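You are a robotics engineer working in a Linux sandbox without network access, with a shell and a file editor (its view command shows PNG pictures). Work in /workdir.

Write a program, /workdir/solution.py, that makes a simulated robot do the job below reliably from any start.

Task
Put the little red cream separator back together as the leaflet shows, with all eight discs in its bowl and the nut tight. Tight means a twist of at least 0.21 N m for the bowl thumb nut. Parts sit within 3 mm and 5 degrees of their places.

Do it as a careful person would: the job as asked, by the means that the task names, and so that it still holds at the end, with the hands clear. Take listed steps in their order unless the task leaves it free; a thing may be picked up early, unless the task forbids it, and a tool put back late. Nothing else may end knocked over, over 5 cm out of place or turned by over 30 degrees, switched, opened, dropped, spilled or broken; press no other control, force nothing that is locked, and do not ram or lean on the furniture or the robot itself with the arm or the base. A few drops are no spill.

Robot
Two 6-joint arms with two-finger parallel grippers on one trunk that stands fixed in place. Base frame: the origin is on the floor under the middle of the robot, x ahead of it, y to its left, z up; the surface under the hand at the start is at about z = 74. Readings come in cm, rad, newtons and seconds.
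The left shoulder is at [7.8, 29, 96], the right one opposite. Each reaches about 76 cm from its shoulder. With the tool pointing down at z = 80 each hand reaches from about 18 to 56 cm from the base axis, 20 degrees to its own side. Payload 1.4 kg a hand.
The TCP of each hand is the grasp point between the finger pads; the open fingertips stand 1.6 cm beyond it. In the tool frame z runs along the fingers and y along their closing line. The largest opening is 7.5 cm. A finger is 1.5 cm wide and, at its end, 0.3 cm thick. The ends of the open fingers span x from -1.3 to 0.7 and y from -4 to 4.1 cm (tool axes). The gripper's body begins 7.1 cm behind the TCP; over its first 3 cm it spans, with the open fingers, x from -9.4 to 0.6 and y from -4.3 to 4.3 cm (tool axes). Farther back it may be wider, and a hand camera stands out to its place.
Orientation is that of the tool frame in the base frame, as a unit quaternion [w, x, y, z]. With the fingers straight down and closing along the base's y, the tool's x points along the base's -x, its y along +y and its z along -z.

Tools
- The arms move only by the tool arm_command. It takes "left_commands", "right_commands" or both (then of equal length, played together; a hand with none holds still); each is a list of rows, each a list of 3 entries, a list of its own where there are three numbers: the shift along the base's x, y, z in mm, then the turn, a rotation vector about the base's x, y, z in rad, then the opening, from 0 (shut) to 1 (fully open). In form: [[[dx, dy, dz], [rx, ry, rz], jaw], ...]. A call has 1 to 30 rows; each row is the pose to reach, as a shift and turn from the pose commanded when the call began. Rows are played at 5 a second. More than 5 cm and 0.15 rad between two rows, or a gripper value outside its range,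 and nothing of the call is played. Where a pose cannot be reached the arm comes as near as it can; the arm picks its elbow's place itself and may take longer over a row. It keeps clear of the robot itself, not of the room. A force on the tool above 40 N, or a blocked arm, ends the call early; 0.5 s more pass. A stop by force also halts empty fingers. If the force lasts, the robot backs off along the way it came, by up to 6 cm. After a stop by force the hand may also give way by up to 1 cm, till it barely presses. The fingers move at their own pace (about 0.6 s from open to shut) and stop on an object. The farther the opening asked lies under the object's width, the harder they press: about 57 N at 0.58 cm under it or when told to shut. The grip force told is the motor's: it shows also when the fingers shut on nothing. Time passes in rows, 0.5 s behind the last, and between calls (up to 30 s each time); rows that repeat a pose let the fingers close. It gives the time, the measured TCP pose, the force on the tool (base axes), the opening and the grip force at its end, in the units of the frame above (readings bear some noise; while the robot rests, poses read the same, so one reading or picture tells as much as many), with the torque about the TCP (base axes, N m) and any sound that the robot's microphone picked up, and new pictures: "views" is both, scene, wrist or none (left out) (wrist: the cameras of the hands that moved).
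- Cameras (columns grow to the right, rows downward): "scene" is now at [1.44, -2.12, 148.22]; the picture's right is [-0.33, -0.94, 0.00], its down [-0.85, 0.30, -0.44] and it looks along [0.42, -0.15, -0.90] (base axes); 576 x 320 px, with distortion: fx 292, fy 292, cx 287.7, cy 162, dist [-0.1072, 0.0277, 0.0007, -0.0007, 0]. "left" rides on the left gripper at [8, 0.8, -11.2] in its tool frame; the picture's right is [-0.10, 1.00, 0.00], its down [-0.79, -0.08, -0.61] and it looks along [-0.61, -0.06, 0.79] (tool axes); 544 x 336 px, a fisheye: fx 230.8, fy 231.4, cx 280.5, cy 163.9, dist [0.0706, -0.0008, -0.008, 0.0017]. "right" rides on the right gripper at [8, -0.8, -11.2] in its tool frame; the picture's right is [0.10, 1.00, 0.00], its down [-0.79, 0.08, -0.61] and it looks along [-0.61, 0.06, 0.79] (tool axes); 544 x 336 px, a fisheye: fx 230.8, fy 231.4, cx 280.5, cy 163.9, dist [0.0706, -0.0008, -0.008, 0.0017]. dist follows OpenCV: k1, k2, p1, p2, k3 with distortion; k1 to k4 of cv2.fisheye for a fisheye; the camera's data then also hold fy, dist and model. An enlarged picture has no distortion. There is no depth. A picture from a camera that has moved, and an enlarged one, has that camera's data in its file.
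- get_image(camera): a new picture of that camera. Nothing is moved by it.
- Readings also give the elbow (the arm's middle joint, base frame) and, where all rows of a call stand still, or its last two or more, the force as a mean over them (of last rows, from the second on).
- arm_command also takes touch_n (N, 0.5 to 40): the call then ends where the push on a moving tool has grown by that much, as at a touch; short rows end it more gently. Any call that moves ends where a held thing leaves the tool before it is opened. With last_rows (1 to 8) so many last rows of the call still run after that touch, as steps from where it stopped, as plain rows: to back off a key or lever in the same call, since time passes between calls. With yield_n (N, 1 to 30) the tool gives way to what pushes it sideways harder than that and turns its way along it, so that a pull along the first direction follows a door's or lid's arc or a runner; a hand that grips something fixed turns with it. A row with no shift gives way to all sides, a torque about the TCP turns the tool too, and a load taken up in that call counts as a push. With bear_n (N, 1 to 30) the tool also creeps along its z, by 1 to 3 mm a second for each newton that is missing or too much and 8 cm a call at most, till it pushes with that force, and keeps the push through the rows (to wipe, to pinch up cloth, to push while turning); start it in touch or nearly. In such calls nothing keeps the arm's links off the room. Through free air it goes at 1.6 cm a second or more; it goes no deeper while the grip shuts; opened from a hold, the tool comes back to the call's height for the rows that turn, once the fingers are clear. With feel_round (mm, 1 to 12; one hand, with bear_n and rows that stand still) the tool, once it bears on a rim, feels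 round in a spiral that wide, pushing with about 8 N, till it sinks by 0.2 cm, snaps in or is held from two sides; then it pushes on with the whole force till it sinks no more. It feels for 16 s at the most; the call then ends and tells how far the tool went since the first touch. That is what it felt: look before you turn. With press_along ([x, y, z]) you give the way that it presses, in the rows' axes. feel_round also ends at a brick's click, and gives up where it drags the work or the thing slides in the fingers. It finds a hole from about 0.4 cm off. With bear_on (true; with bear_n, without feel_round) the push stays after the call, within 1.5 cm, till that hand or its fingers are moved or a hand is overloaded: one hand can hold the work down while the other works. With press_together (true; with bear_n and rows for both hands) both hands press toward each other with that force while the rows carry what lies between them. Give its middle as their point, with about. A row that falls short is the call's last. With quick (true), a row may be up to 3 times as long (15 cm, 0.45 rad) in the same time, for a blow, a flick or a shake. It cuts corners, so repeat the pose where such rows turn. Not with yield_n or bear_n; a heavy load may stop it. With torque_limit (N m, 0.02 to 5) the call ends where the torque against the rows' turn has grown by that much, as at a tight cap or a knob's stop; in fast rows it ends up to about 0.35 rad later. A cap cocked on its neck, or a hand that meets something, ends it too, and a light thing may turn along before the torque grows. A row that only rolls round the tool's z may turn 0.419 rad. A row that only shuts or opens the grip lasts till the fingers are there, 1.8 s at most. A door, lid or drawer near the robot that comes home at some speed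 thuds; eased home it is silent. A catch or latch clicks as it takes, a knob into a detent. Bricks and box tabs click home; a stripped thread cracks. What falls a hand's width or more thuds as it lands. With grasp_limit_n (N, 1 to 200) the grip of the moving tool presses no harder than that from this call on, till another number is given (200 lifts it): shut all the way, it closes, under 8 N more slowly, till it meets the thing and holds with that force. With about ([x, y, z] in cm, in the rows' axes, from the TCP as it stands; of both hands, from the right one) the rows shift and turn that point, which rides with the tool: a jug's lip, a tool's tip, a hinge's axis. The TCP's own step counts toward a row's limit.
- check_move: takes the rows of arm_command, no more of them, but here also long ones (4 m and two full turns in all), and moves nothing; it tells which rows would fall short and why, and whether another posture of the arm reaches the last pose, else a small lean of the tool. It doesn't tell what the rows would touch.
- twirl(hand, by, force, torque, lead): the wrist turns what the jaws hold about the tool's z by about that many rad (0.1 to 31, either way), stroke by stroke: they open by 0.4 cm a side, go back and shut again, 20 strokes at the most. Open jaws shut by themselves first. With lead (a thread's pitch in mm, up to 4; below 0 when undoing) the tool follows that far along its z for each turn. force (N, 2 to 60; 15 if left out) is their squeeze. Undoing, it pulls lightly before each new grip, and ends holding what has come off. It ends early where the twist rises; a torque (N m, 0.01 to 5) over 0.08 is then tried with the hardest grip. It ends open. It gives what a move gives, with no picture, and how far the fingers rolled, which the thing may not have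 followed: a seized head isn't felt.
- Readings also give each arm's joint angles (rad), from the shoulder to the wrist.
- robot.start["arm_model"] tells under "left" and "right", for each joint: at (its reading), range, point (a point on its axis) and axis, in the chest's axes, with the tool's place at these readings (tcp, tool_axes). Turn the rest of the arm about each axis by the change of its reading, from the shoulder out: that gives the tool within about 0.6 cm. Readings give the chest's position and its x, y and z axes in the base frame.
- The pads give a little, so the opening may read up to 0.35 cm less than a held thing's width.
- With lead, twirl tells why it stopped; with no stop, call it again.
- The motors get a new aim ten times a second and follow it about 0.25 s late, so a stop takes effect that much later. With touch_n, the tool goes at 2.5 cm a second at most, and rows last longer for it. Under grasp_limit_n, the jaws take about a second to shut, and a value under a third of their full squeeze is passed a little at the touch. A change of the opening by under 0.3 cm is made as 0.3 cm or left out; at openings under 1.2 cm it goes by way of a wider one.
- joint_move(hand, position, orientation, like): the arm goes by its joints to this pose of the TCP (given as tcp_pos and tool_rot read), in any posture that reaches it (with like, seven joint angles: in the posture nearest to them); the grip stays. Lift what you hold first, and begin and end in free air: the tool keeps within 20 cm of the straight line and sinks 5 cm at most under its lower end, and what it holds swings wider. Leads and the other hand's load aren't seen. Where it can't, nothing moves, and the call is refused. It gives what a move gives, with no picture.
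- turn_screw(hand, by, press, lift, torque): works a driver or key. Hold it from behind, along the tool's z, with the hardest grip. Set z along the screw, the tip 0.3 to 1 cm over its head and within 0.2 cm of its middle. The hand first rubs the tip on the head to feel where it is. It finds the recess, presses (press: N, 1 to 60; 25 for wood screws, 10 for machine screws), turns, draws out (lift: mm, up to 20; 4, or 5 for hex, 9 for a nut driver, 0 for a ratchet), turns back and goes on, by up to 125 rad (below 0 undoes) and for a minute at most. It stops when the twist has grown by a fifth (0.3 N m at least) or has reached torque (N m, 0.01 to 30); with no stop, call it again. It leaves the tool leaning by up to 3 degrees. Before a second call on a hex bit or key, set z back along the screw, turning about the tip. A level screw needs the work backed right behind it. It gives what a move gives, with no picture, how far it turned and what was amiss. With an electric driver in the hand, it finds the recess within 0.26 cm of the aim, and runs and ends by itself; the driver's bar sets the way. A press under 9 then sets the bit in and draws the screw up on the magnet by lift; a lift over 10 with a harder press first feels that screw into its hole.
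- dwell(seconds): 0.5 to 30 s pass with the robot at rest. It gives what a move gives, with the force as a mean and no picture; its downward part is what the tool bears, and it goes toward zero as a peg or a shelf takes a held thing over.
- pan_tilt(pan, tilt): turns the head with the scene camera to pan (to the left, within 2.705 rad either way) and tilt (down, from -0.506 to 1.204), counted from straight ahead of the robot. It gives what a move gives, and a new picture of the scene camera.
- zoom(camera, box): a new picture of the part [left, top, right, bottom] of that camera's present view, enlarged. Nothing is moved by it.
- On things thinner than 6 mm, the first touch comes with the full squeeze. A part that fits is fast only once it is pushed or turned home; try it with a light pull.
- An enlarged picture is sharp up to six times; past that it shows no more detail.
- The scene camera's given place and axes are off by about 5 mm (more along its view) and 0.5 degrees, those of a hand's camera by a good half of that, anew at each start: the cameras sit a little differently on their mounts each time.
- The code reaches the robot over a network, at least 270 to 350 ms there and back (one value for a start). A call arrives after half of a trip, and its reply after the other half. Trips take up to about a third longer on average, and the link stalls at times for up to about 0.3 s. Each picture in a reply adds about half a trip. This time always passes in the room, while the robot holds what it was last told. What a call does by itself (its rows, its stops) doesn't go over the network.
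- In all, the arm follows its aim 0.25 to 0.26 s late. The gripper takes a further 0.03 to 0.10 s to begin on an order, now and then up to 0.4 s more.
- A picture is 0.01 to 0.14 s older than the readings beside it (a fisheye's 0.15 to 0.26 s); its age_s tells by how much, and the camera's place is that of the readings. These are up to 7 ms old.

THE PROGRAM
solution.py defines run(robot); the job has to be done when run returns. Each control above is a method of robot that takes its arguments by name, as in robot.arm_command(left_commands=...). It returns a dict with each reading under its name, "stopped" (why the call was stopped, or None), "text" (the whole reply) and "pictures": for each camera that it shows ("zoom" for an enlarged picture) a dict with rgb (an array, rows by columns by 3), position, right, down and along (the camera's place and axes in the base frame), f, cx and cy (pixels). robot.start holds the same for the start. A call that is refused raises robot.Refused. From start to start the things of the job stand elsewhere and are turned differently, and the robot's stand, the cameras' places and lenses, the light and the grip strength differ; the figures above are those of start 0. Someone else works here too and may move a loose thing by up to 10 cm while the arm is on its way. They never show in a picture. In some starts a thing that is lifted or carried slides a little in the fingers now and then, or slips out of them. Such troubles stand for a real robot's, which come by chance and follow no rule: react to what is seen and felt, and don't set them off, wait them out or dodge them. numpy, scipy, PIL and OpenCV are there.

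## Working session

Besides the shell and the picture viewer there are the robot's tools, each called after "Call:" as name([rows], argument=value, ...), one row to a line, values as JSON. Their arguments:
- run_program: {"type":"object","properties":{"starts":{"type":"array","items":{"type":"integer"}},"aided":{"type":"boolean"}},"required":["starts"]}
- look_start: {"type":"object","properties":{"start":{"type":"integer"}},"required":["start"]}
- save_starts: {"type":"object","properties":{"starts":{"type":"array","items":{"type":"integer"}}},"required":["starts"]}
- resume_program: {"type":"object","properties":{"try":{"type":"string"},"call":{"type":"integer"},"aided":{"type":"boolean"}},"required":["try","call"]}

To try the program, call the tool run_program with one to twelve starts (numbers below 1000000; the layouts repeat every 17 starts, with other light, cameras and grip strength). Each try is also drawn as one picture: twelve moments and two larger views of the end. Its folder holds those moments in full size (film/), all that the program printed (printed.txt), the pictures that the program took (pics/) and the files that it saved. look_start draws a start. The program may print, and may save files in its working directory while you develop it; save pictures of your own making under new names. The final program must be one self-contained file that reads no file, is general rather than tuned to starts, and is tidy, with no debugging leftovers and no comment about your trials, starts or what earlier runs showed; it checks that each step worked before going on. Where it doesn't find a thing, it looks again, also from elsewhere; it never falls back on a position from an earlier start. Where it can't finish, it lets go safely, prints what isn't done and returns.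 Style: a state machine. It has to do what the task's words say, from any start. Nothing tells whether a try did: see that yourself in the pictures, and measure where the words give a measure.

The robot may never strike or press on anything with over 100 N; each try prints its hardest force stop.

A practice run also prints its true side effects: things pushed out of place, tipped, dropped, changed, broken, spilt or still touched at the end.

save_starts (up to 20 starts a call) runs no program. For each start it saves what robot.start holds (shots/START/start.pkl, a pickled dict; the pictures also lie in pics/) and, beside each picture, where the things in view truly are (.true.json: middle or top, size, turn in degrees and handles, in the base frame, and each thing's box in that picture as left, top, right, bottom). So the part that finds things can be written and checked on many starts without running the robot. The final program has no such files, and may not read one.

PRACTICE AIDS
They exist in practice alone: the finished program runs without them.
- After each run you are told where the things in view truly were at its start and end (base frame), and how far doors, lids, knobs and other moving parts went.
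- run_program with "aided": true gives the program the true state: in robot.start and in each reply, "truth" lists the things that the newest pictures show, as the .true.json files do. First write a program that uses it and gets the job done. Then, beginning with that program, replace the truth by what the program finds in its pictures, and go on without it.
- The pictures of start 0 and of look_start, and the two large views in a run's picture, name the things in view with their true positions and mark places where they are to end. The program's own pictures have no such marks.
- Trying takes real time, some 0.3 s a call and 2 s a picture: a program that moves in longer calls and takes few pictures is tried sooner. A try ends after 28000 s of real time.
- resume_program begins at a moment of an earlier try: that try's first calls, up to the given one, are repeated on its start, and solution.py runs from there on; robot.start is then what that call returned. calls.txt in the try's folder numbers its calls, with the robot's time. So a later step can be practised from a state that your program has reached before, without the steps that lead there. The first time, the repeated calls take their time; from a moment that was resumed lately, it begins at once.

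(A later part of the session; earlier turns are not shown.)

```bash
cd /workdir; cat dev/src/b_vision.py
```

```text
# ---------------------------------------------------------------- pictures

def camera_pose(data):
    return pose(data["position"], orthonormal([data["right"], data["down"], data["along"]]))


class Picture:
    """An image with its camera; T holds the camera's right, down and viewing axes."""

    def __init__(self, data):
        self.T = camera_pose(data)
        self.focal = np.array([data["f"], data.get("fy", data["f"])])
        self.centre = np.array([data["cx"], data["cy"]])
        self.lens, self.k = data.get("model"), data.get("dist")
        self.rgb = np.asarray(data["rgb"])[..., :3]
        self.size = np.array(self.rgb.shape[1::-1])
        self.tone = cv2.GaussianBlur(16 * np.sqrt(self.rgb.astype(np.float32) + 8), (0, 0), 0.8)
        self.grain = 3 + 3 * float(np.median(np.linalg.norm(self.tone[::4, 1::4] - self.tone[::4, :-1:4], axis=-1)))
        self.maps = {}

    @property
    def eye(self):
        return self.T[:3, 3]

    def project(self, points):
        local = (np.asarray(points) - self.eye) @ self.T[:3, :3]
        k = self.k
        if self.lens == "fisheye":
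            r = np.linalg.norm(local[..., :2], axis=-1, keepdims=True) + 1e-9
            t = np.arctan2(r, local[..., 2:])
            plane = local[..., :2] / r * t * (1 + k[0] * t ** 2 + k[1] * t ** 4 + k[2] * t ** 6 + k[3] * t ** 8)
        else:
            plane = local[..., :2] / np.maximum(local[..., 2:], 1e-3)
            if self.lens is not None:
                r2 = np.minimum((plane ** 2).sum(-1, keepdims=True), 3)
                skew = np.array([k[3], k[2]])
                plane = plane * (1 + k[0] * r2 + k[1] * r2 ** 2 + 2 * (plane @ skew)[..., None]) + r2 * skew
        return plane * self.focal + self.centre

    def shows(self, pixels, margin=3):
        return ((pixels > margin) & (pixels < self.size - 1 - margin)).all(-1)

    def sample(self, pixels, image=None):
        flat = pixels.reshape(-1, 2).astype(np.float32)
        grid = np.resize(flat, (len(flat) // 1024 + 1, 1024, 2))
        values = cv2.remap(self.tone if image is None else image, grid, None, cv2.INTER_LINEAR,
                           borderMode=cv2.BORDER_REPLICATE)
        return values.reshape(-1, 3)[:len(flat)].reshape(*pixels.shape[:-1], 3)

    def coloured(self, pixels, colour):
        """Tells which pixels have the colour."""
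        if colour not in self.maps:
            smooth = cv2.blur(self.rgb, (2, 2)).astype(np.float32)
            self.maps[colour] = np.pad(COLOURS[colour](*smooth.transpose(2, 0, 1)), 1)
        at = np.clip(pixels + 1.5, 0, self.size + 1).astype(int)
        return self.maps[colour][at[..., 1], at[..., 0]]

    def trace(self, points, tangents):
        """Pixels of outline points and the outline's normals there."""
        pixels = self.project(points)
        return pixels, unit(self.project(points + 0.01 * tangents) - pixels)[:, ::-1] * [-1, 1]

    def edges(self, pixels, normals, reach):
        """Offset along each normal to the likeliest edge within reach, and its strength (0 to 1)."""
        offsets = np.arange(-reach - 1, reach + 1.01, 0.5)
        line = pixels[:, None] + offsets[:, None] * normals[:, None]
        aside = 1.5 * normals[:, None, ::-1] * [1, -1]
        left, middle, right = self.sample(np.stack([line - aside, line, line + aside]))
        mean = (left + middle + right) / 3
        across = np.linalg.norm(mean[:, 2:] - mean[:, :-2], axis=-1)
        along = np.linalg.norm(right - left, axis=-1)[:, 2:-2] / 3
        before, here, after = across[:, :-2], across[:, 1:-1], across[:, 2:]
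        sharp = np.maximum(here - 1.5 * along, 0) * (here >= before) * (here > after)
        strength = sharp ** 2 / (sharp ** 2 + self.grain ** 2)
        best = np.arange(len(pixels)), (strength * np.exp(-(offsets[2:-2] / reach) ** 2)).argmax(1)
        bend = np.minimum(before[best] - 2 * here[best] + after[best], -1e-6)
        fine = np.clip(0.25 * (before[best] - after[best]) / bend, -0.5, 0.5)
        return offsets[2:-2][best[1]] + fine, strength[best] * self.shows(pixels)

    def evidence(self, pixels, normals, blur):
        """How much more than its surroundings the picture has of edges with these normals."""
        if blur not in self.maps:
            gx, gy = [cv2.Sobel(self.tone, cv2.CV_32F, *order) / 8 for order in ((1, 0), (0, 1))]
            xx, yy, xy = [(a * b).sum(2) for a, b in ((gx, gx), (gy, gy), (gx, gy))]
            energy = xx + yy + 1e-6
            strength, cos2, sin2 = energy / (energy + self.grain ** 2), (xx - yy) / energy, 2 * xy / energy
            layers = []
            for angle in np.arange(8) * np.pi / 4:
                fit = np.square(np.square(0.5 + 0.5 * (cos2 * float(np.cos(angle)) + sin2 * float(np.sin(angle)))))
                layer = cv2.GaussianBlur(strength * fit, (0, 0), blur)
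                layers.append(layer - cv2.blur(layer, (int(10 * blur) | 1,) * 2))
            self.maps[blur] = np.pad(np.stack(layers), ((0, 0), (1, 1), (1, 1)))
        direction = np.round(np.arctan2(normals[..., 1], normals[..., 0]) * 8 / np.pi).astype(int) % 8
        at = np.clip(pixels + 1.5, 0, self.size + 1).astype(int)
        return self.maps[blur][direction, at[..., 1], at[..., 0]]


# ---------------------------------------------------------------- fitting outlines

@dataclass
class Fit:
    twist: np.ndarray     # lays the bodies on what the picture shows
    info: np.ndarray      # information that the picture gives about the twist
    support: float        # share of the visible outline that lies on edges
    count: int            # visible outline points


def visible_outline(picture, bodies, screens, margin=3):
    points, tangents = [np.zeros((0, 3))], [np.zeros((0, 3))]
    for body in bodies:
        p, t = body.outline(picture.eye)
        seen = picture.shows(picture.project(p), margin) & ((p - picture.eye) @ picture.T[:3, 2] > 1)
        p, t = p[seen], t[seen]
        for other in itertools.chain(bodies, screens):
            if other is not body and len(p):
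                seen = ~other.hides(p + 0.03 * unit(picture.eye - p), picture.eye)
                p, t = p[seen], t[seen]
        points.append(p)
        tangents.append(t)
    return np.concatenate(points), np.concatenate(tangents)


def displaced(bodies, move):
    return [Body(body.pieces, move @ body.T) for body in bodies]


def pixel_rates(picture, points, pivot):
    """Derivative of the pixels by a twist about the pivot: points by 2 by 6."""
    here = picture.project(points)
    shift = np.stack([picture.project(points + 1e-3 * axis) - here for axis in np.eye(3)], -1) * 1e3
    return np.concatenate([shift, np.cross((points - pivot)[:, None], shift)], -1)


def snap(picture, outline, pivot, prior, twist, reaches):
    """Draws an outline, given at twist zero, onto the edges.  prior: information about the twist."""
    points, tangents = outline
    noise = 1.0 + len(points) / 100
    info = np.zeros((6, 6))
    for reach in reaches:
        move = motion(twist, pivot)
        moved = apply(move, points)
        pixels, normals = picture.trace(moved, tangents @ move[:3, :3].T)
        offset, strength = picture.edges(pixels, normals, reach)
        rates = np.einsum("ni,nij->nj", normals, pixel_rates(picture, moved, pivot + twist[:3]))
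        step, scale = np.zeros(6), max(0.8, reach / 2.5)
        for _ in range(4):
            weighted = rates.T * (strength / (1 + ((offset - rates @ step) / scale) ** 2) ** 2 / noise)
            info = weighted @ rates
            step = np.linalg.solve(info + prior, weighted @ offset - prior @ twist)
        twist = twist + step
    agreement = strength * np.exp(-0.5 * ((offset - rates @ step) / 0.9) ** 2)
    return twist, info, float(agreement.mean())


def guesses(picture, outline, pivot, covariance, count):
    """Twists within the covariance at which the outline falls on many edges, best first."""
    thin = max(1, len(outline[0]) // 300)
    points, tangents = outline[0][::thin], outline[1][::thin]
    rates = pixel_rates(picture, points, pivot)
    root = np.linalg.cholesky(covariance)
    values, vectors = np.linalg.eigh(np.einsum("nia,nib->ab", rates @ root, rates @ root) / len(points))
    blur = 2.0 if values[-1] < 20 ** 2 else 3.0
    ranges = [np.arange(-n, n + 1) * 1.4 * blur / sigma for sigma in np.sqrt(values[-4:] + 1e-9)
              for n in [min(int(2.7 * sigma / (1.4 * blur)), 30)]]
    grid = np.stack(np.meshgrid(*ranges), -1).reshape(-1, 4)
    grid = grid[np.argsort((grid ** 2).sum(1))[:30000]]
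    grid = grid[(grid ** 2).sum(1) < 3.2 ** 2]
    twists = grid @ (root @ vectors[:, -4:]).T
    pixels, normals = picture.trace(points, tangents)
    scores = np.concatenate([picture.evidence(pixels + np.einsum("nij,kj->kni", rates, chunk), normals, blur).mean(1)
                             for chunk in np.array_split(twists, len(twists) // 2000 + 1)])
    scores = scores * (1 - 0.015 * (grid ** 2).sum(1))
    chosen = []
    while len(chosen) < count and scores.max() > -np.inf:
        best = scores.argmax()
        chosen.append(twists[best])
        scores[(grid - grid[best]) ** 2 @ values[-4:] < (2.5 * blur) ** 2] = -np.inf
    return chosen


def match(picture, bodies, screens, pivot, covariance, tries=3):
    """Fits the bodies as one rigid group to the picture.  The screens hide them and stay put."""
    prior = np.linalg.inv(covariance)
    outline = visible_outline(picture, bodies, screens)
    if len(outline[0]) < 20:
        return Fit(np.zeros(6), np.zeros((6, 6)), 0.0, 0)
    coarse = [part[::max(1, len(part) // 400)] for part in outline]
    starts = guesses(picture, outline, pivot, covariance, tries) if tries else [np.zeros(6)]
    results = [snap(picture, coarse, pivot, prior, start, (7, 5, 4, 3, 2)) for start in starts]
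    twist = max(results, key=lambda r: r[2] - 0.002 * r[0] @ prior @ r[0])[0]
    move = motion(twist, pivot)
    points, tangents = visible_outline(picture, displaced(bodies, move), screens)
    if len(points) < 20:
        return Fit(np.zeros(6), np.zeros((6, 6)), 0.0, 0)
    outline = apply(inverse(move), points), tangents @ move[:3, :3]
    twist, info, support = snap(picture, outline, pivot, prior, twist, (3, 2, 2))
    return Fit(twist, info, support, len(points))



def search(picture, kind, guess, reach, count):
    """Likely poses of a part, best first: the guess, shifted level by up to reach (x, y)."""
    centre = guess[:3, 3]
    distance = np.linalg.norm(centre - picture.eye)
    tile = distance / 7
    cells = int(np.ceil(picture.focal[0] / 7 / 3.5))
    steps = (np.arange(cells) + 0.5) * tile / cells - tile / 2
    offsets = np.stack(np.meshgrid(steps, steps, 0), -1).reshape(-1, 3)
    places, scores = [np.zeros((0, 3))], [np.zeros(0)]
    for x, y in itertools.product(*[np.arange(-r + tile / 2, r + tile / 2, tile) for r in reach]):
        body = Body(solid(kind.shape), pose((x, y, 0)) @ guess)
        if not picture.shows(picture.project(body.middle), -picture.focal[0] / 14):
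            continue
        surface = body.surface(picture.eye)
        surface = surface[::max(1, len(surface) // 24)]
        share = picture.coloured(picture.project(surface + offsets[:, None]), kind.colour).mean(1)
        likely = share > 0.4
        if likely.any():
            points, tangents = body.outline(picture.eye)
            thin = max(1, len(points) // 100)
            pixels, normals = picture.trace(points[::thin], tangents[::thin])
            shifts = picture.project(body.middle + offsets[likely]) - picture.project(body.middle)
            places.append(body.position + offsets[likely])
            scores.append(picture.evidence(pixels + shifts[:, None], normals, 2.0).mean(1) * share[likely])
    places, scores = np.concatenate(places), np.concatenate(scores)
    best = []
    while len(best) < count and len(scores) and scores.max() > 0.02:
        place = places[scores.argmax()]
        best.append(pose(place, guess[:3, :3]))
        scores[np.linalg.norm(places - place, axis=1) < 0.7 * kind.shape.radius] = 0
    return best


# ---------------------------------------------------------------- what is known, and how well

class Belief:
    """One Kalman filter over the errors of all its members: arms, scene camera and parts.

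    A measured quantity is given as rates: for each member, its derivative by that member's error.
    """

    def __init__(self):
        self.slots, self.covariance = {}, np.zeros((0, 0))

    def matrix(self, rates):
        matrix = np.zeros((len(next(iter(rates.values()))), len(self.covariance)))
        for member, block in rates.items():
            matrix[:, self.slots[member]] = block
        return matrix

    def uncertainty(self, rates):
        matrix = self.matrix(rates)
        return matrix @ self.covariance @ matrix.T

    def renew(self, member, noise, rates=None):
        """From now on the member's error is this quantity plus noise."""
        if member not in self.slots:
            self.slots[member] = slice(len(self.covariance), len(self.covariance) + len(noise))
            self.covariance = np.pad(self.covariance, (0, len(noise)))
        slot = self.slots[member]
        change = np.eye(len(self.covariance))
        change[slot] = self.matrix(rates) if rates else 0
        self.covariance = change @ self.covariance @ change.T
        self.covariance[slot, slot] += noise

    def loosen(self, member, noise):
        self.covariance[self.slots[member], self.slots[member]] += noise

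    def update(self, rates, prior, fit):
        """Takes in a fit that was made with this prior: the quantity's uncertainty plus the fit's own noise."""
        gain = self.covariance @ self.matrix(rates).T @ np.linalg.inv(prior)
        self.covariance -= gain @ (prior - np.linalg.inv(np.linalg.inv(prior) + fit.info)) @ gain.T
        self.covariance = (self.covariance + self.covariance.T) / 2
        step = gain @ fit.twist
        for member, slot in self.slots.items():
            member.correct(step[slot])
```

```bash
cd /workdir; cat dev/src/d_arm.py
```

```text
# ---------------------------------------------------------------- the arms

JOINTS = [0, 1, 3, 4, 5, 6]
DEADBAND = np.array([2.5, 4.0, 6.0, 6.0, 3.0, 4.0]) * 1e-3     # how far friction lets each joint trail
FULL_OPENING = 7.5
FAST, BRISK, SLOW = 4.0, 1.5, 0.5                              # cm per row


def tool_axes(heading, tilt):
    """Fingers down and closing level; they lean forward by tilt toward the heading."""
    angles = np.stack(np.broadcast_arrays(heading, -np.asarray(tilt)), -1)
    return Rotation.from_euler("ZY", angles).as_matrix() * [-1, 1, -1]


class Kinematics:
    """A turret, three parallel pitch joints, a side joint and a roll joint."""

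    def __init__(self, model, chest):
        self.rest = np.array(model["at"])[JOINTS]
        self.limits = np.array(model["range"])[JOINTS]
        self.points = np.array(model["point"])[JOINTS] + chest
        self.axes = unit(np.array(model["axis"])[JOINTS])
        self.tool = pose(np.array(model["tcp"]) + chest, orthonormal(model["tool_axes"]))
        turret, shoulder, elbow, pitch, side, roll = self.points
        wrist = roll + self.axes[5] * ((side - roll) @ self.axes[5])
        self.wrist = apply(inverse(self.tool), wrist)
        self.links = np.linalg.norm([elbow - shoulder, pitch - elbow, wrist - pitch], axis=1)
        self.offset = np.linalg.norm((shoulder - turret)[:2])
        self.zero, natural = self.angles(self.tool[None])[:2]
        self.signs = np.sign((natural[0] * self.axes).sum(1))
        self.limits[2, 0] = self.rest[2] - self.zero[0, 2] + 0.15      # keeps the elbow a little bent

    def angles(self, T):
        """Geometric joint angles of the tool poses, their axes, and how far the elbow is stretched."""
        wrist = T[:, :3, :3] @ self.wrist + T[:, :3, 3]
        fingers = T[:, :3, 2]
        out = unit((wrist - self.points[0]) * [1, 1, 0])
        across = np.cross(UP, out)
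        pitch = np.arctan2((fingers * out).sum(1), fingers[:, 2]) % (2 * np.pi)
        link = np.sin(pitch)[:, None] * out + np.cos(pitch)[:, None] * UP
        hinge = np.cross(link, across)
        side = np.arcsin(np.clip((fingers * across).sum(1), -1, 1))
        roll = np.arctan2(-(T[:, :3, 1] * hinge).sum(1), (T[:, :3, 0] * hinge).sum(1))
        joint = wrist - self.links[2] * link
        r, z = ((joint - self.points[0]) * out).sum(1) - self.offset, joint[:, 2] - self.points[1, 2]
        upper, fore = self.links[:2]
        bend = np.arccos(np.clip((r * r + z * z - upper ** 2 - fore ** 2) / (2 * upper * fore), -1, 1))
        lift = np.arctan2(r, z) - np.arctan2(fore * np.sin(bend), upper + fore * np.cos(bend))
        angles = np.stack([np.arctan2(out[:, 1], out[:, 0]), lift, bend, pitch - lift - bend, side, roll], 1)
        axes = np.stack([np.broadcast_to(UP, out.shape), across, across, across, hinge, fingers], 1)
        return angles, axes, upper + fore - np.hypot(r, z)

    def solve(self, T):
        """Joint angles for an array of tool poses, and their least margin to a limit (rad)."""
        angles, _, slack = self.angles(T)
        q = self.rest + self.signs * (angles - self.zero)
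        q[:, 5] = wrap(q[:, 5])
        margin = np.minimum(q - self.limits[:, 0], self.limits[:, 1] - q).min(1)
        return q, np.minimum(margin, slack / 6 - 0.05)

    def forward(self, q):
        """Tool poses, joint axes and joint points for an array of joint angles."""
        D = np.tile(np.eye(4), (len(q), 1, 1))
        axes, points = [], []
        for axis, point, angle in zip(self.axes, self.points, (q - self.rest).T):
            axes.append(D[:, :3, :3] @ axis)
            points.append(D[:, :3, :3] @ point + D[:, :3, 3])
            R = turn(np.outer(angle, axis))
            D = D @ pose(point - R @ point, R)
        return D @ self.tool, np.stack(axes, 1), np.stack(points, 1)


class Calibration:
    """The difference between an arm's readings and its true pose.

    The state holds, six numbers each: joint offsets, sag under weight, gear errors, backlash,
    the error of the arm's mount, and a local error that fades as the arm moves on.
    """
    LOCAL = np.r_[[0.08] * 3, [0.2 * DEG] * 3]

    def __init__(self, kinematics, belief):
        self.kinematics, self.belief = kinematics, belief
        sigma = np.r_[np.array([1.2, 1.5, 1.5, 2, 2, 2.5]) * DEG, np.array([0, 1, 1.2, 1.5, 1, 1]) * DEG,
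                      [0.8 * DEG] * 6, [0.07 * DEG] * 6, [0.6] * 3, [1.0 * DEG] * 3, self.LOCAL]
        self.state = np.zeros(36)
        self.state[18:24] = -np.array([0.12, 0.04, 0.04, 0.04, 0, 0]) * DEG
        belief.renew(self, np.diag(sigma ** 2 + 1e-12))

    def correct(self, step):
        self.state += step

    def factors(self, q, direction):
        """What each group of joint errors is multiplied by, and the derivative of the tool's twist by the joints."""
        tool, axes, points = self.kinematics.forward(q)
        tcp = tool[:, None, :3, 3]
        masses = [(points[:, 1:3].mean(1), 1.2, 2), (points[:, 2:4].mean(1), 1.0, 3),
                  (points[:, 4], 0.5, 4), ((points[:, 5] + tcp[:, 0]) / 2, 1.0, 6)]
        load = sum(mass * (np.cross(UP, centre[:, None] - points) * axes).sum(2) * (np.arange(6) < carriers)
                   for centre, mass, carriers in masses) / 40
        factors = np.stack(np.broadcast_arrays(1.0, load, q - [0, 0.5, 1.5, 0.7, 1.57, 0], direction), 1)
        return factors, np.concatenate([np.cross(axes, tcp - points), axes], 2).transpose(0, 2, 1)

    def true_poses(self, q, direction):
        bent = q + (self.factors(q, direction)[0] * self.state[:24].reshape(4, 6)).sum(1)
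        poses = motion(self.state[24:30], self.kinematics.points[0]) @ self.kinematics.forward(bent)[0]
        return motion(self.state[30:], poses[:, :3, 3]) @ poses

    def rates(self, q, direction):
        """Derivative of the tool's twist by the state."""
        (factors,), (jacobian,) = self.factors(q[None], direction)
        lever = self.kinematics.forward(q[None])[0][0, :3, 3] - self.kinematics.points[0]
        return np.hstack([jacobian * factor for factor in factors] + [carried(lever), np.eye(6)])

    def travel(self, distance):
        keep = np.r_[np.ones(30), np.full(6, np.exp(-distance / 15))]
        self.state *= keep
        self.belief.renew(self, np.diag((1 - keep ** 2) * np.r_[np.zeros(30), self.LOCAL ** 2]), {self: np.diag(keep)})


class Arm:
    """Moves one arm through true poses and keeps track of what it was told and where it is."""

    def __init__(self, robot, side, belief):
        self.robot, self.side = robot, side
        self.kinematics = Kinematics(robot.start["arm_model"][side], np.array(robot.start["chest position"]))
        self.calibration = Calibration(self.kinematics, belief)
        self.turret = self.kinematics.points[0]
        self.direction = np.zeros(6)
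        self.q = None
        self.take_readings(robot.start)
        self.commanded = self.read.copy()
        self.jaw = 1.0
        self.lens = robot.start["pictures"][side]
        self.mount = self.told_mount = inverse(self.read) @ camera_pose(self.lens)
        self.calibrated = False

    def take_readings(self, reply):
        w, x, y, z = reply[self.side + "_tool_rot"]
        self.take_pose(pose(reply[self.side + "_tcp_pos"], Rotation.from_quat([x, y, z, w]).as_matrix()))
        self.reply, self.width = reply, reply[self.side + "_width"]

    def take_pose(self, read):
        q = self.kinematics.solve(read[None])[0][0]
        if self.q is not None:
            self.direction = np.clip(self.direction + (q - self.q) / 0.003, -1, 1)
            change = twist_to(self.read, read)
            self.calibration.travel(np.linalg.norm(change[:3]) + 15 * np.linalg.norm(change[3:]))
        self.read, self.q = read, q

    @property
    def tool(self):
        """The true pose of the tool, as far as it is known."""
        return self.calibration.true_poses(self.q[None], self.direction)[0]

    @property
    def camera(self):
        return self.tool @ self.mount

    def camera_rates(self, pivot):
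        rates = carried(pivot - self.tool[:3, 3]) @ self.calibration.rates(self.q, self.direction)
        return {self.calibration: rates}

    def look(self, points):
        """An enlarged picture of the hand camera that holds the points."""
        whole = Picture({**self.lens, "rgb": self.lens["rgb"][:8, :8]})
        whole.T = self.camera
        height, width = self.lens["rgb"].shape[:2]
        pixels = whole.project(points).clip(0, [width, height])
        half = np.clip(np.ptp(pixels, axis=0).max() / 2 + 12, 100, height / 2 - 1)
        middle = np.clip((pixels.min(0) + pixels.max(0)) / 2, half, [width - half, height - half])
        box = np.r_[middle - half, middle + half].tolist()
        return self.still_picture(lambda: self.robot.zoom(camera=self.side, box=box)["pictures"]["zoom"])

    def look_round(self):
        return self.still_picture(lambda: self.robot.get_image(camera=self.side)["pictures"][self.side])

    def still_picture(self, take):
        """Takes a picture, and takes it again while the arm still swings."""
        for _ in range(5):
            data = take()
            drift = twist_to(self.read @ self.told_mount, camera_pose(data))
            if np.linalg.norm(drift[:3]) < 0.15 and np.linalg.norm(drift[3:]) < 0.45 * DEG:
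                break
            self.take_readings(self.robot.dwell(seconds=0.5))
        self.take_pose(camera_pose(data) @ inverse(self.told_mount))
        picture = Picture(data)
        picture.T, picture.source = self.camera, self
        return picture

    def find_fingers(self):
        """Learns where the camera sits on the gripper from the fingertips.  Returns whether they were found."""
        tips = both_fingers(FINGERTIP, self.width)
        picture = self.look(apply(self.tool, np.concatenate(tips)))
        picture.T = self.told_mount
        fingers = Body([(Wire(tip, 0.08), np.eye(4)) for tip in tips], np.eye(4))
        fit = match(picture, [fingers], [], np.zeros(3), spread(0.3, 0.2 * DEG), tries=5)
        if fit.support > 0.55:
            self.mount = inverse(motion(fit.twist, np.zeros(3))) @ self.told_mount
        return fit.support > 0.55

    def joints_for(self, goals, before=None):
        """The joint readings at which the tool truly has these poses, and their margins to the limits."""
        q, margin = self.kinematics.solve(goals)
        for _ in range(3):
            direction = 0.0 if before is None else np.clip(self.direction + (q - before) / 0.003, -1, 1)
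            read = self.kinematics.forward(q)[0] @ inverse(self.calibration.true_poses(q, direction)) @ goals
            q, margin = self.kinematics.solve(read)
        return q, margin

    def leg(self, start, goal, straight):
        """Joint angles along a straight line or along the joints' own arcs."""
        limits = self.kinematics.limits + [0.02, -0.02]
        end = np.clip(self.joints_for(goal[None], start)[0][0], *limits.T)
        first, last = self.kinematics.forward(np.array([start, end]))[0]
        twist = twist_to(first, last)
        count = 2 + int(np.linalg.norm(twist[:3]) + 20 * np.abs(end - start).max())
        shares = np.arange(1, count + 1)[:, None] / count
        if not straight:
            return start + shares * (end - start)
        line = np.array([motion(twist * share, first[:3, 3]) @ first for share in shares])
        return np.clip(self.kinematics.solve(line)[0], *limits.T)

    def trajectory(self, legs):
        """Joint angles, one set a row, along legs of (goal, straight, cm per row), with rounded corners."""
        path, pace = [self.q], []
        for goal, straight, speed in legs:
            q = self.leg(path[-1], goal, straight)
            path.extend(q)
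            pace.extend([speed] * len(q))
        path = np.array(path)
        poses = self.kinematics.forward(path)[0]
        shifts = np.linalg.norm(np.diff(poses[:, :3, 3], axis=0), axis=1)
        turns = np.linalg.norm(rotation_vector(poses[1:, :3, :3] @ poses[:-1, :3, :3].transpose(0, 2, 1)), axis=1)
        lengths = np.max([shifts, 30 * turns, 33 * np.abs(np.diff(path[:, :4], axis=0)).max(1)], 0) + 1e-6
        time = np.r_[0, np.cumsum(lengths / pace)]
        count = int(np.ceil(time[-1]))
        window = np.hanning(2 + int(np.clip(1.5 * min(max(pace), lengths.sum()) + 1, 1, 6)))[1:-1]
        moments = np.arange(2 - len(window), count + len(window)) * time[-1] / count
        return np.stack([np.convolve(np.interp(moments, time, column), window / window.sum(), "valid")
                         for column in path.T], 1)

    def rows(self, legs):
        """Commanded poses that lead each joint by its friction."""
        lag = self.kinematics.solve(self.commanded[None])[0][0] - self.q
        before, aims = self.q, []
        for q in self.trajectory(legs):
            share = np.clip(np.abs(q - before) / 0.002, 0, 1)
            lag = lag + share * (np.sign(q - before) * DEADBAND - lag)
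            aims.append(q + lag)
            before = q
        return list(self.kinematics.forward(np.array(aims))[0])

    def play(self, poses, opening=None, **options):
        """Sends commanded poses.  Returns why the arm stopped early, or None."""
        if opening is not None:
            self.jaw = float(np.clip(opening / FULL_OPENING, 0, 1))
        for first in range(0, len(poses), 30):
            twists = [twist_to(self.commanded, T) for T in poses[first:first + 30]]
            rows = [[(10 * twist[:3]).tolist(), twist[3:].tolist(), self.jaw] for twist in twists]
            self.take_readings(self.robot.arm_command(**{self.side + "_commands": rows}, **options))
            self.commanded = poses[first + len(rows) - 1]
            stopped = self.reply["stopped"] or ("out of reach" if "out of reach" in self.reply["text"] else None)
            if stopped:
                self.commanded = self.read.copy()
                return stopped
        return None

    def move(self, legs, opening=None, free=True, **options):
        """Follows the legs.  In free air, what friction can't explain is taken as a standing offset."""
        stopped = self.play(self.rows(legs), opening, **options)
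        if free and not stopped:
            lag = self.kinematics.solve(self.commanded[None])[0][0] - self.q
            self.commanded = self.kinematics.forward((self.q + np.clip(lag, -1.3 * DEADBAND, 1.3 * DEADBAND))[None])[0][0]
        return stopped

    def settle(self, goal, tolerance=0.08, tries=2):
        """Corrects the pose by the readings until it is within the tolerance."""
        for _ in range(tries):
            miss = twist_to(self.tool, goal)
            if np.linalg.norm(miss[:3]) < tolerance and np.linalg.norm(miss[3:]) < 1 * DEG:
                break
            self.move([(goal, True, SLOW)])

    def set_opening(self, opening, rows=1, **options):
        return self.play([self.commanded] * rows, opening, **options)

    def parked(self):
        """A pose at the robot's side, out of the scene camera's view of the table."""
        heading = (40 if self.side == "left" else -78) * DEG
        return pose(self.turret * [1, 1, 0] + [26 * np.cos(heading), 26 * np.sin(heading), 104],
                    tool_axes(heading, 22 * DEG))


class Head:
    """The scene camera."""

    def __init__(self, robot, belief):
        self.robot, self.belief = robot, belief
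        self.view = self.camera = None

    def correct(self, step):
        self.camera = motion(step, self.camera[:3, 3]) @ self.camera

    def camera_rates(self, pivot):
        return {self: carried(pivot - self.camera[:3, 3])}

    def aim(self, pan, tilt):
        self.view = Picture(self.robot.pan_tilt(pan=pan, tilt=tilt)["pictures"]["scene"])
        self.view.source, self.camera = self, self.view.T
        self.belief.renew(self, spread([0.5, 0.5, 0.8], 0.5 * DEG, self.camera[:3, :3]))
        return self.view

    def look(self, point, width):
        """An enlarged picture that spans this width at the point.  The head turns if it has to."""
        self.view.T = self.camera
        if not self.view.shows(self.view.project(point), 25):
            way = point - self.camera[:3, 3]
            self.aim(0.7 * np.arctan2(way[1], way[0]), 1.0)
        span = self.view.focal[0] * width / np.linalg.norm(point - self.camera[:3, 3])
        half = self.view.size * span / self.view.size[0] / 2
        middle = np.clip(self.view.project(point), half, self.view.size - half)
        reply = self.robot.zoom(camera="scene", box=np.r_[middle - half, middle + half].tolist())
        picture = Picture(reply["pictures"]["zoom"])
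        picture.T, picture.source = self.camera, self
        return picture
```

```bash
cd /workdir; cat dev/src/e_world.py dev/src/f_plan.py
```

```text
# ---------------------------------------------------------------- the things on the table

GOOD_FIT = 0.42     # share of an outline that has to lie on edges


class Part(Body):
    """A part with its estimated pose."""

    def __init__(self, kind, T):
        super().__init__(kind.pieces, T)
        self.kind = kind
        self.holder = None
        self.seated = False

    def correct(self, step):
        self.T = motion(step, self.position) @ self.T
        if self.holder:
            self.holder.T[:2, 3] = self.position[:2]

    def rates(self, pivot):
        return {self: carried(pivot - self.position)}


class World:
    """Where the parts are, kept up to date from pictures."""

    def __init__(self, robot):
        self.belief = Belief()
        self.head = Head(robot, self.belief)
        self.arms = [Arm(robot, side, self.belief) for side in ("left", "right")]
        self.parts, self.fixtures = [], []

    def of_kind(self, kind):
        return [part for part in self.parts if part.kind is kind]

    @property
    def stand(self):
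        return self.of_kind(STAND)[0]

    def put_in_holder(self, part):
        part.holder = Body(part.kind.holder, pose((*part.position[:2], MAT)) @ spin(yaw_of(self.stand.T)))

    def take_out(self, part):
        """The part is no longer where the map has it; its holder stays."""
        self.parts.remove(part)
        if part.holder:
            self.fixtures.append(part.holder)
        part.holder = None

    def bodies(self, without=()):
        holders = [part.holder for part in self.parts if part.holder]
        return [body for body in self.parts + holders + self.fixtures if body not in without]

    def screens(self, picture, subjects):
        """What may hide the subjects in the picture."""
        def cone(body):
            way = body.middle - picture.eye
            return way, np.linalg.norm(body.points() - body.middle, axis=1).max() / np.linalg.norm(way)

        cones = [cone(subject) for subject in subjects]
        screens = [body for body in self.bodies(subjects) for way, size in [cone(body)]
                   if any(angle_between(way, other) < size + other_size for other, other_size in cones)]
        if isinstance(picture.source, Arm):
            screens.append(gripper_body(picture.source.tool, picture.source.width))
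        return screens

    def seen_rates(self, picture, part, pivot):
        """How errors make the part seem displaced in the picture."""
        rates = {member: -block for member, block in picture.source.camera_rates(pivot).items()}
        return {**rates, **(part.rates(pivot) if part else {})}

    @staticmethod
    def fit_noise(picture, pivot):
        way = pivot - picture.eye
        distance = np.linalg.norm(way)
        return spread(np.array([0.001, 0.001, 0.003]) * distance, 0.3 * DEG, swing(UP, way))

    def take_in(self, picture, rates, prior, fit):
        self.belief.update(rates, prior, fit)
        picture.T = picture.source.camera

    def observe(self, picture, part, others=(), tries=2):
        """Fits a part to the picture and learns from it if the fit is good."""
        pivot = part.middle
        rates = self.seen_rates(picture, part, pivot)
        prior = self.belief.uncertainty(rates) + self.fit_noise(picture, pivot)
        fit = match(picture, [part], self.screens(picture, [part]) + list(others), pivot, prior, tries)
        if fit.support > GOOD_FIT:
            self.take_in(picture, rates, prior, fit)
        return fit

    def in_view(self, picture, count):
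        """The parts that show best in the picture."""
        parts = [part for part in self.parts if picture.shows(picture.project(part.middle), 15)
                 and (part.middle - picture.eye) @ picture.T[:3, 2] > 3]
        parts.sort(key=lambda part: np.linalg.norm(part.middle - picture.eye) / np.sqrt(part.kind.shape.radius))
        return parts[:count]

    def locate_camera(self, picture):
        """Finds a camera's pose from all the parts that it shows.  Returns whether that worked."""
        parts = self.in_view(picture, 9)
        if not parts:
            return False
        pivot = np.mean([part.middle for part in parts], 0)
        rates = self.seen_rates(picture, None, pivot)
        noise = spread(0.3, 0.7 * DEG)
        prior = self.belief.uncertainty({**rates, **self.stand.rates(pivot)}) + noise
        fit = match(picture, parts, self.screens(picture, parts), pivot, prior, tries=6)
        if fit.support < 0.3:
            return False
        self.take_in(picture, {**rates, **self.stand.rates(pivot)}, prior, fit)
        return sum(self.observe(picture, part, tries=1).support > GOOD_FIT for part in parts[:6]) >= 2

    # ------------------------------------------------------------ finding parts

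    @staticmethod
    def resting_spread(part, leaning):
        turns = 3 * DEG if len(part.pieces) > 1 else 0.01 * DEG
        if leaning:
            return spread([0.5, 0.5, 0.35], [7 * DEG, 7 * DEG, turns])
        return spread([0.5, 0.5, 0.1 if part.kind is BASE else 0.03], [0.3 * DEG, 0.3 * DEG, turns])

    @staticmethod
    def turned_right(picture, kind, T):
        """The pose, turned so that a spout's tube or the stand's label lies where the picture has it."""
        if len(kind.pieces) == 1:
            return T
        angles = np.arange(-180, 180, 2) * DEG
        if kind is STAND:
            angles, colour = np.arange(120, 241) * DEG, "red"
            points = Lathe.revolve((5.45, 4), np.linspace(-30, 30, 31) * DEG)
        else:
            colour = kind.colour
            points = np.array([(x, y, 2.5 - x / 9) for x in np.arange(6, 11.1, 0.5) for y in (-0.5, 0, 0.5)])
        poses = T @ spin(angles)
        places = apply_all(poses, points)
        shown = picture.coloured(picture.project(places), colour) != (kind is STAND)
        hidden = Body(solid(kind.shape), T).hides(places.reshape(-1, 3), picture.eye).reshape(shown.shape)
        scores = np.where(hidden, 0.4, shown).mean(1)
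        return poses[np.convolve(np.pad(scores, 3, "wrap"), np.ones(7), "valid").argmax()]

    def sightings(self, picture, kind, centre, reach, leaning):
        """Parts of a kind that the picture seems to show round the centre, each with its support."""
        level = centre * [1, 1, 0] + UP * (MAT + (0 if leaning else kind.rest))
        guesses = [pose(level)]
        if leaning:
            guesses += [raised(pose(level, turn(13 * DEG * Lathe.revolve((1, 0), angle))), -0.2)
                        for angle in np.arange(6) * 60 * DEG]
        found = []
        for guess in guesses:
            for T in search(picture, kind, guess, reach, 1 if leaning else kind.count + 1):
                part = Part(kind, self.turned_right(picture, kind, T))
                if kind.holder and not leaning:
                    self.put_in_holder(part)
                screens = self.screens(picture, [part]) + ([part.holder] if part.holder else [])
                screens = [body for body in screens if getattr(body, "kind", None) is not kind]
                prior = self.resting_spread(part, leaning) + self.fit_noise(picture, part.middle)
                fit = match(picture, [part], screens, part.middle, prior, tries=int(leaning))
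                shown = fit.count / len(part.outline(picture.eye)[0])
                if fit.support > GOOD_FIT and shown > 0.45:
                    part.T = motion(fit.twist, part.middle) @ part.T
                    found.append((fit.support - 0.1 * (1 - shown), part, picture, leaning))
        return found

    def missing(self):
        return [kind for kind in KINDS if len(self.of_kind(kind)) < kind.count]

    def admit(self, sightings):
        """Takes the best sightings of missing parts whose places are free into the map."""
        for _, part, picture, leaning in sorted(sightings, key=lambda sighting: -sighting[0]):
            radius = part.kind.shape.radius
            free = all(np.linalg.norm((other.position - part.position)[:2]) > 0.75 * (other.kind.shape.radius + radius)
                       for other in self.parts)
            if free and part.kind in self.missing():
                picture.T = picture.source.camera
                if not leaning:
                    part.T = pose((*part.position[:2], MAT + part.kind.rest)) @ spin(yaw_of(part.T))
                self.parts.append(part)
                self.belief.renew(part, self.resting_spread(part, leaning))
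                self.observe(picture, part, tries=1)

    def find_in(self, pictures, centre, reach):
        """Looks for all missing parts: first upright, then leaning."""
        for leaning in (False, True):
            self.admit([sighting for kind in self.missing() for picture in pictures
                        for sighting in self.sightings(picture, kind, centre, reach, leaning)])
        return not self.missing()

# ---------------------------------------------------------------- choosing grips and ways

HEADINGS = np.arange(-180, 180, 10) * DEG
TILTS = np.arange(0, 61, 5) * DEG
CRUISE = MAT + 12.5         # nothing loose stands this tall


@dataclass
class Plan:
    cost: float
    arm: Arm
    hold: np.ndarray        # the tool in the part's frame
    target: np.ndarray      # the part where it is put
    contact: np.ndarray     # where the pads touch the part, in the tool frame


def clearance(world, points, radii=0.0, without=()):
    """For each row of points, the least gap between balls round them and the things in the room."""
    front = world.stand.position[0] + 19.5 + 0.2 * (points[..., 2] - TABLE)
    leaflet = np.max([front - points[..., 0], np.abs(points[..., 1] - world.stand.position[1]) - 20,
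                      points[..., 2] - 104], 0)
    gaps = (leaflet - radii).min(-1)
    low, high = points.reshape(-1, 3).min(0), points.reshape(-1, 3).max(0)
    for body in world.bodies(without):
        if np.linalg.norm(np.clip(body.middle, low, high) - body.middle) < 19:
            gaps = np.minimum(gaps, (body.distance(points) - radii).min(-1))
    return gaps


def hand_clearance(world, arm, tools, opening, touched=()):
    """Gap round the hand and wrist at each of the tool poses.  The fingers may come near what is touched."""
    balls = hand_balls(arm.mount)
    joints = arm.kinematics.forward(arm.kinematics.solve(tools)[0])[2]
    links = np.stack([joints[:, 4], joints[:, 3], (2 * joints[:, 3] + joints[:, 2]) / 3], 1)
    centres = np.concatenate([apply_all(tools, balls[:, :3]), links], 1)
    radii = np.r_[balls[:, 3] + 0.3, [5.0] * 3]
    return np.min([clearance(world, centres, radii), (centres[..., 2] - radii).min(1) - MAT,
                   clearance(world, apply_all(tools, finger_points(opening)), without=touched)], 0)


def holds(grip, side):
    """Tool poses in a part's frame: tilts by headings."""
    axes = tool_axes(*[angles.ravel() for angles in np.meshgrid(HEADINGS, TILTS)])
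    contacts = np.repeat([pad_contact(grip.depth, tilt) for tilt in TILTS], len(HEADINGS), 0)
    return pose(UP * grip.height + side * grip.wall * axes[:, :, 1], axes) @ pose(-contacts)


def pose_costs(world, arm, tools, rise, opening, touched):
    """How awkward it is to come down by rise to each of the tool poses; infinite where it can't be done."""
    q, margin = arm.joints_for(tools)
    margin = np.minimum(margin, arm.joints_for(raised(tools, rise))[1])
    costs = np.full(len(tools), np.inf)
    able = margin > 0.03
    if able.any():
        gap = hand_clearance(world, arm, tools[able], opening, touched)
        twisted = q[able, 5] ** 2 + 4 * (q[able, 4] - np.pi / 2) ** 2
        costs[able] = np.where(gap > 0.2, 4 * np.maximum(1 - margin[able] / 0.3, 0) ** 2
                               + 4 * np.maximum(1.3 - gap, 0) ** 2 + 0.6 * twisted, np.inf)
    return costs.reshape(len(TILTS), len(HEADINGS))


def pick_rise(part):
    """Height over the grip from which the hand looks at a part, and by which it lifts it."""
    return max(part.kind.shape.height - GRIPS[part.kind].height + 3.0, 4.5 if part.kind is PLUG else 3.5)


def best_plan(world, arm, part, target, rise, beneath, keep_bearing):
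    """The best way for the arm to take the part to the target, onto the parts beneath, or None."""
    grip = GRIPS[part.kind]
    touched = [part, part.holder]
    touched += beneath if np.linalg.norm((part.position - target[:3, 3])[:2]) < 3 else []
    best = None
    for side in (-1, 1) if grip.wall else (1,):
        tools = holds(grip, side)
        picks = pose_costs(world, arm, part.T @ tools, pick_rise(part), grip.opening, touched)
        puts = pose_costs(world, arm, target @ tools, rise, grip.opening, beneath + [part])
        costs = picks + (puts if keep_bearing else puts.min(1, keepdims=True))
        costs += ((TILTS[:, None] / DEG - grip.tilt) / 15) ** 2
        if part.kind is RING and part.holder:
            askew = np.abs(np.cos(HEADINGS + yaw_of(part.T) - yaw_of(part.holder.T)))
            costs += np.where(askew < 0.6, 30 * askew ** 2, np.inf)     # the fingers have to close between its bars
        if len(part.pieces) > 1:
            costs[:, -side * np.sin(HEADINGS) > 0.9] = np.inf
        tilt, heading = np.unravel_index(costs.argmin(), costs.shape)
        if costs[tilt, heading] < (best.cost if best else np.inf):
            turned = 0.0 if keep_bearing else HEADINGS[puts[tilt].argmin()] - HEADINGS[heading]
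            best = Plan(costs[tilt, heading], arm, tools[tilt * len(HEADINGS) + heading], target @ spin(turned),
                        pad_contact(grip.depth, TILTS[tilt]))
    return best


def route(world, arm, goal, load=None):
    """Legs that go up, across and down to the goal, as low as is safe.  load: a held body, in the tool frame."""
    start = arm.tool
    tips = np.vstack([finger_points(arm.width)] + ([load.points()] if load else []))
    best = -np.inf, None
    for extra in np.arange(0, 25, 3):
        rises = [np.clip(CRUISE + extra - apply(T, tips)[:, 2].min(), 0, 25) for T in (start, goal)]
        if np.linalg.norm((goal - start)[:2, 3]) < 2.5:
            rises = [extra, extra]
        rises[1] = max(rises[1], 2.0 if load else 0.0)
        legs = [(raised(start, rises[0]), True, FAST), (raised(goal, rises[1]), False, FAST), (goal, True, BRISK)]
        joints = arm.trajectory(legs)
        tools = arm.calibration.true_poses(np.linspace(joints[:-1], joints[1:], 3)[:2].reshape(-1, 6), 0.0)
        tools = np.concatenate([[start, goal], tools])
        gaps = np.minimum(hand_clearance(world, arm, tools, arm.width), clearance(world, apply_all(tools, tips)))
        away = [np.linalg.norm((tools - T)[:, :2, 3], axis=1) for T in (start, goal)]
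        spare = (gaps - np.min([gaps[k] - 0.3 + 0.5 * away[k] for k in (0, 1)], 0).clip(None, 2.5)).min()
        if spare >= 0:
            return legs
        best = max(best, (spare, legs), key=lambda option: option[0])
    return best[1]
```

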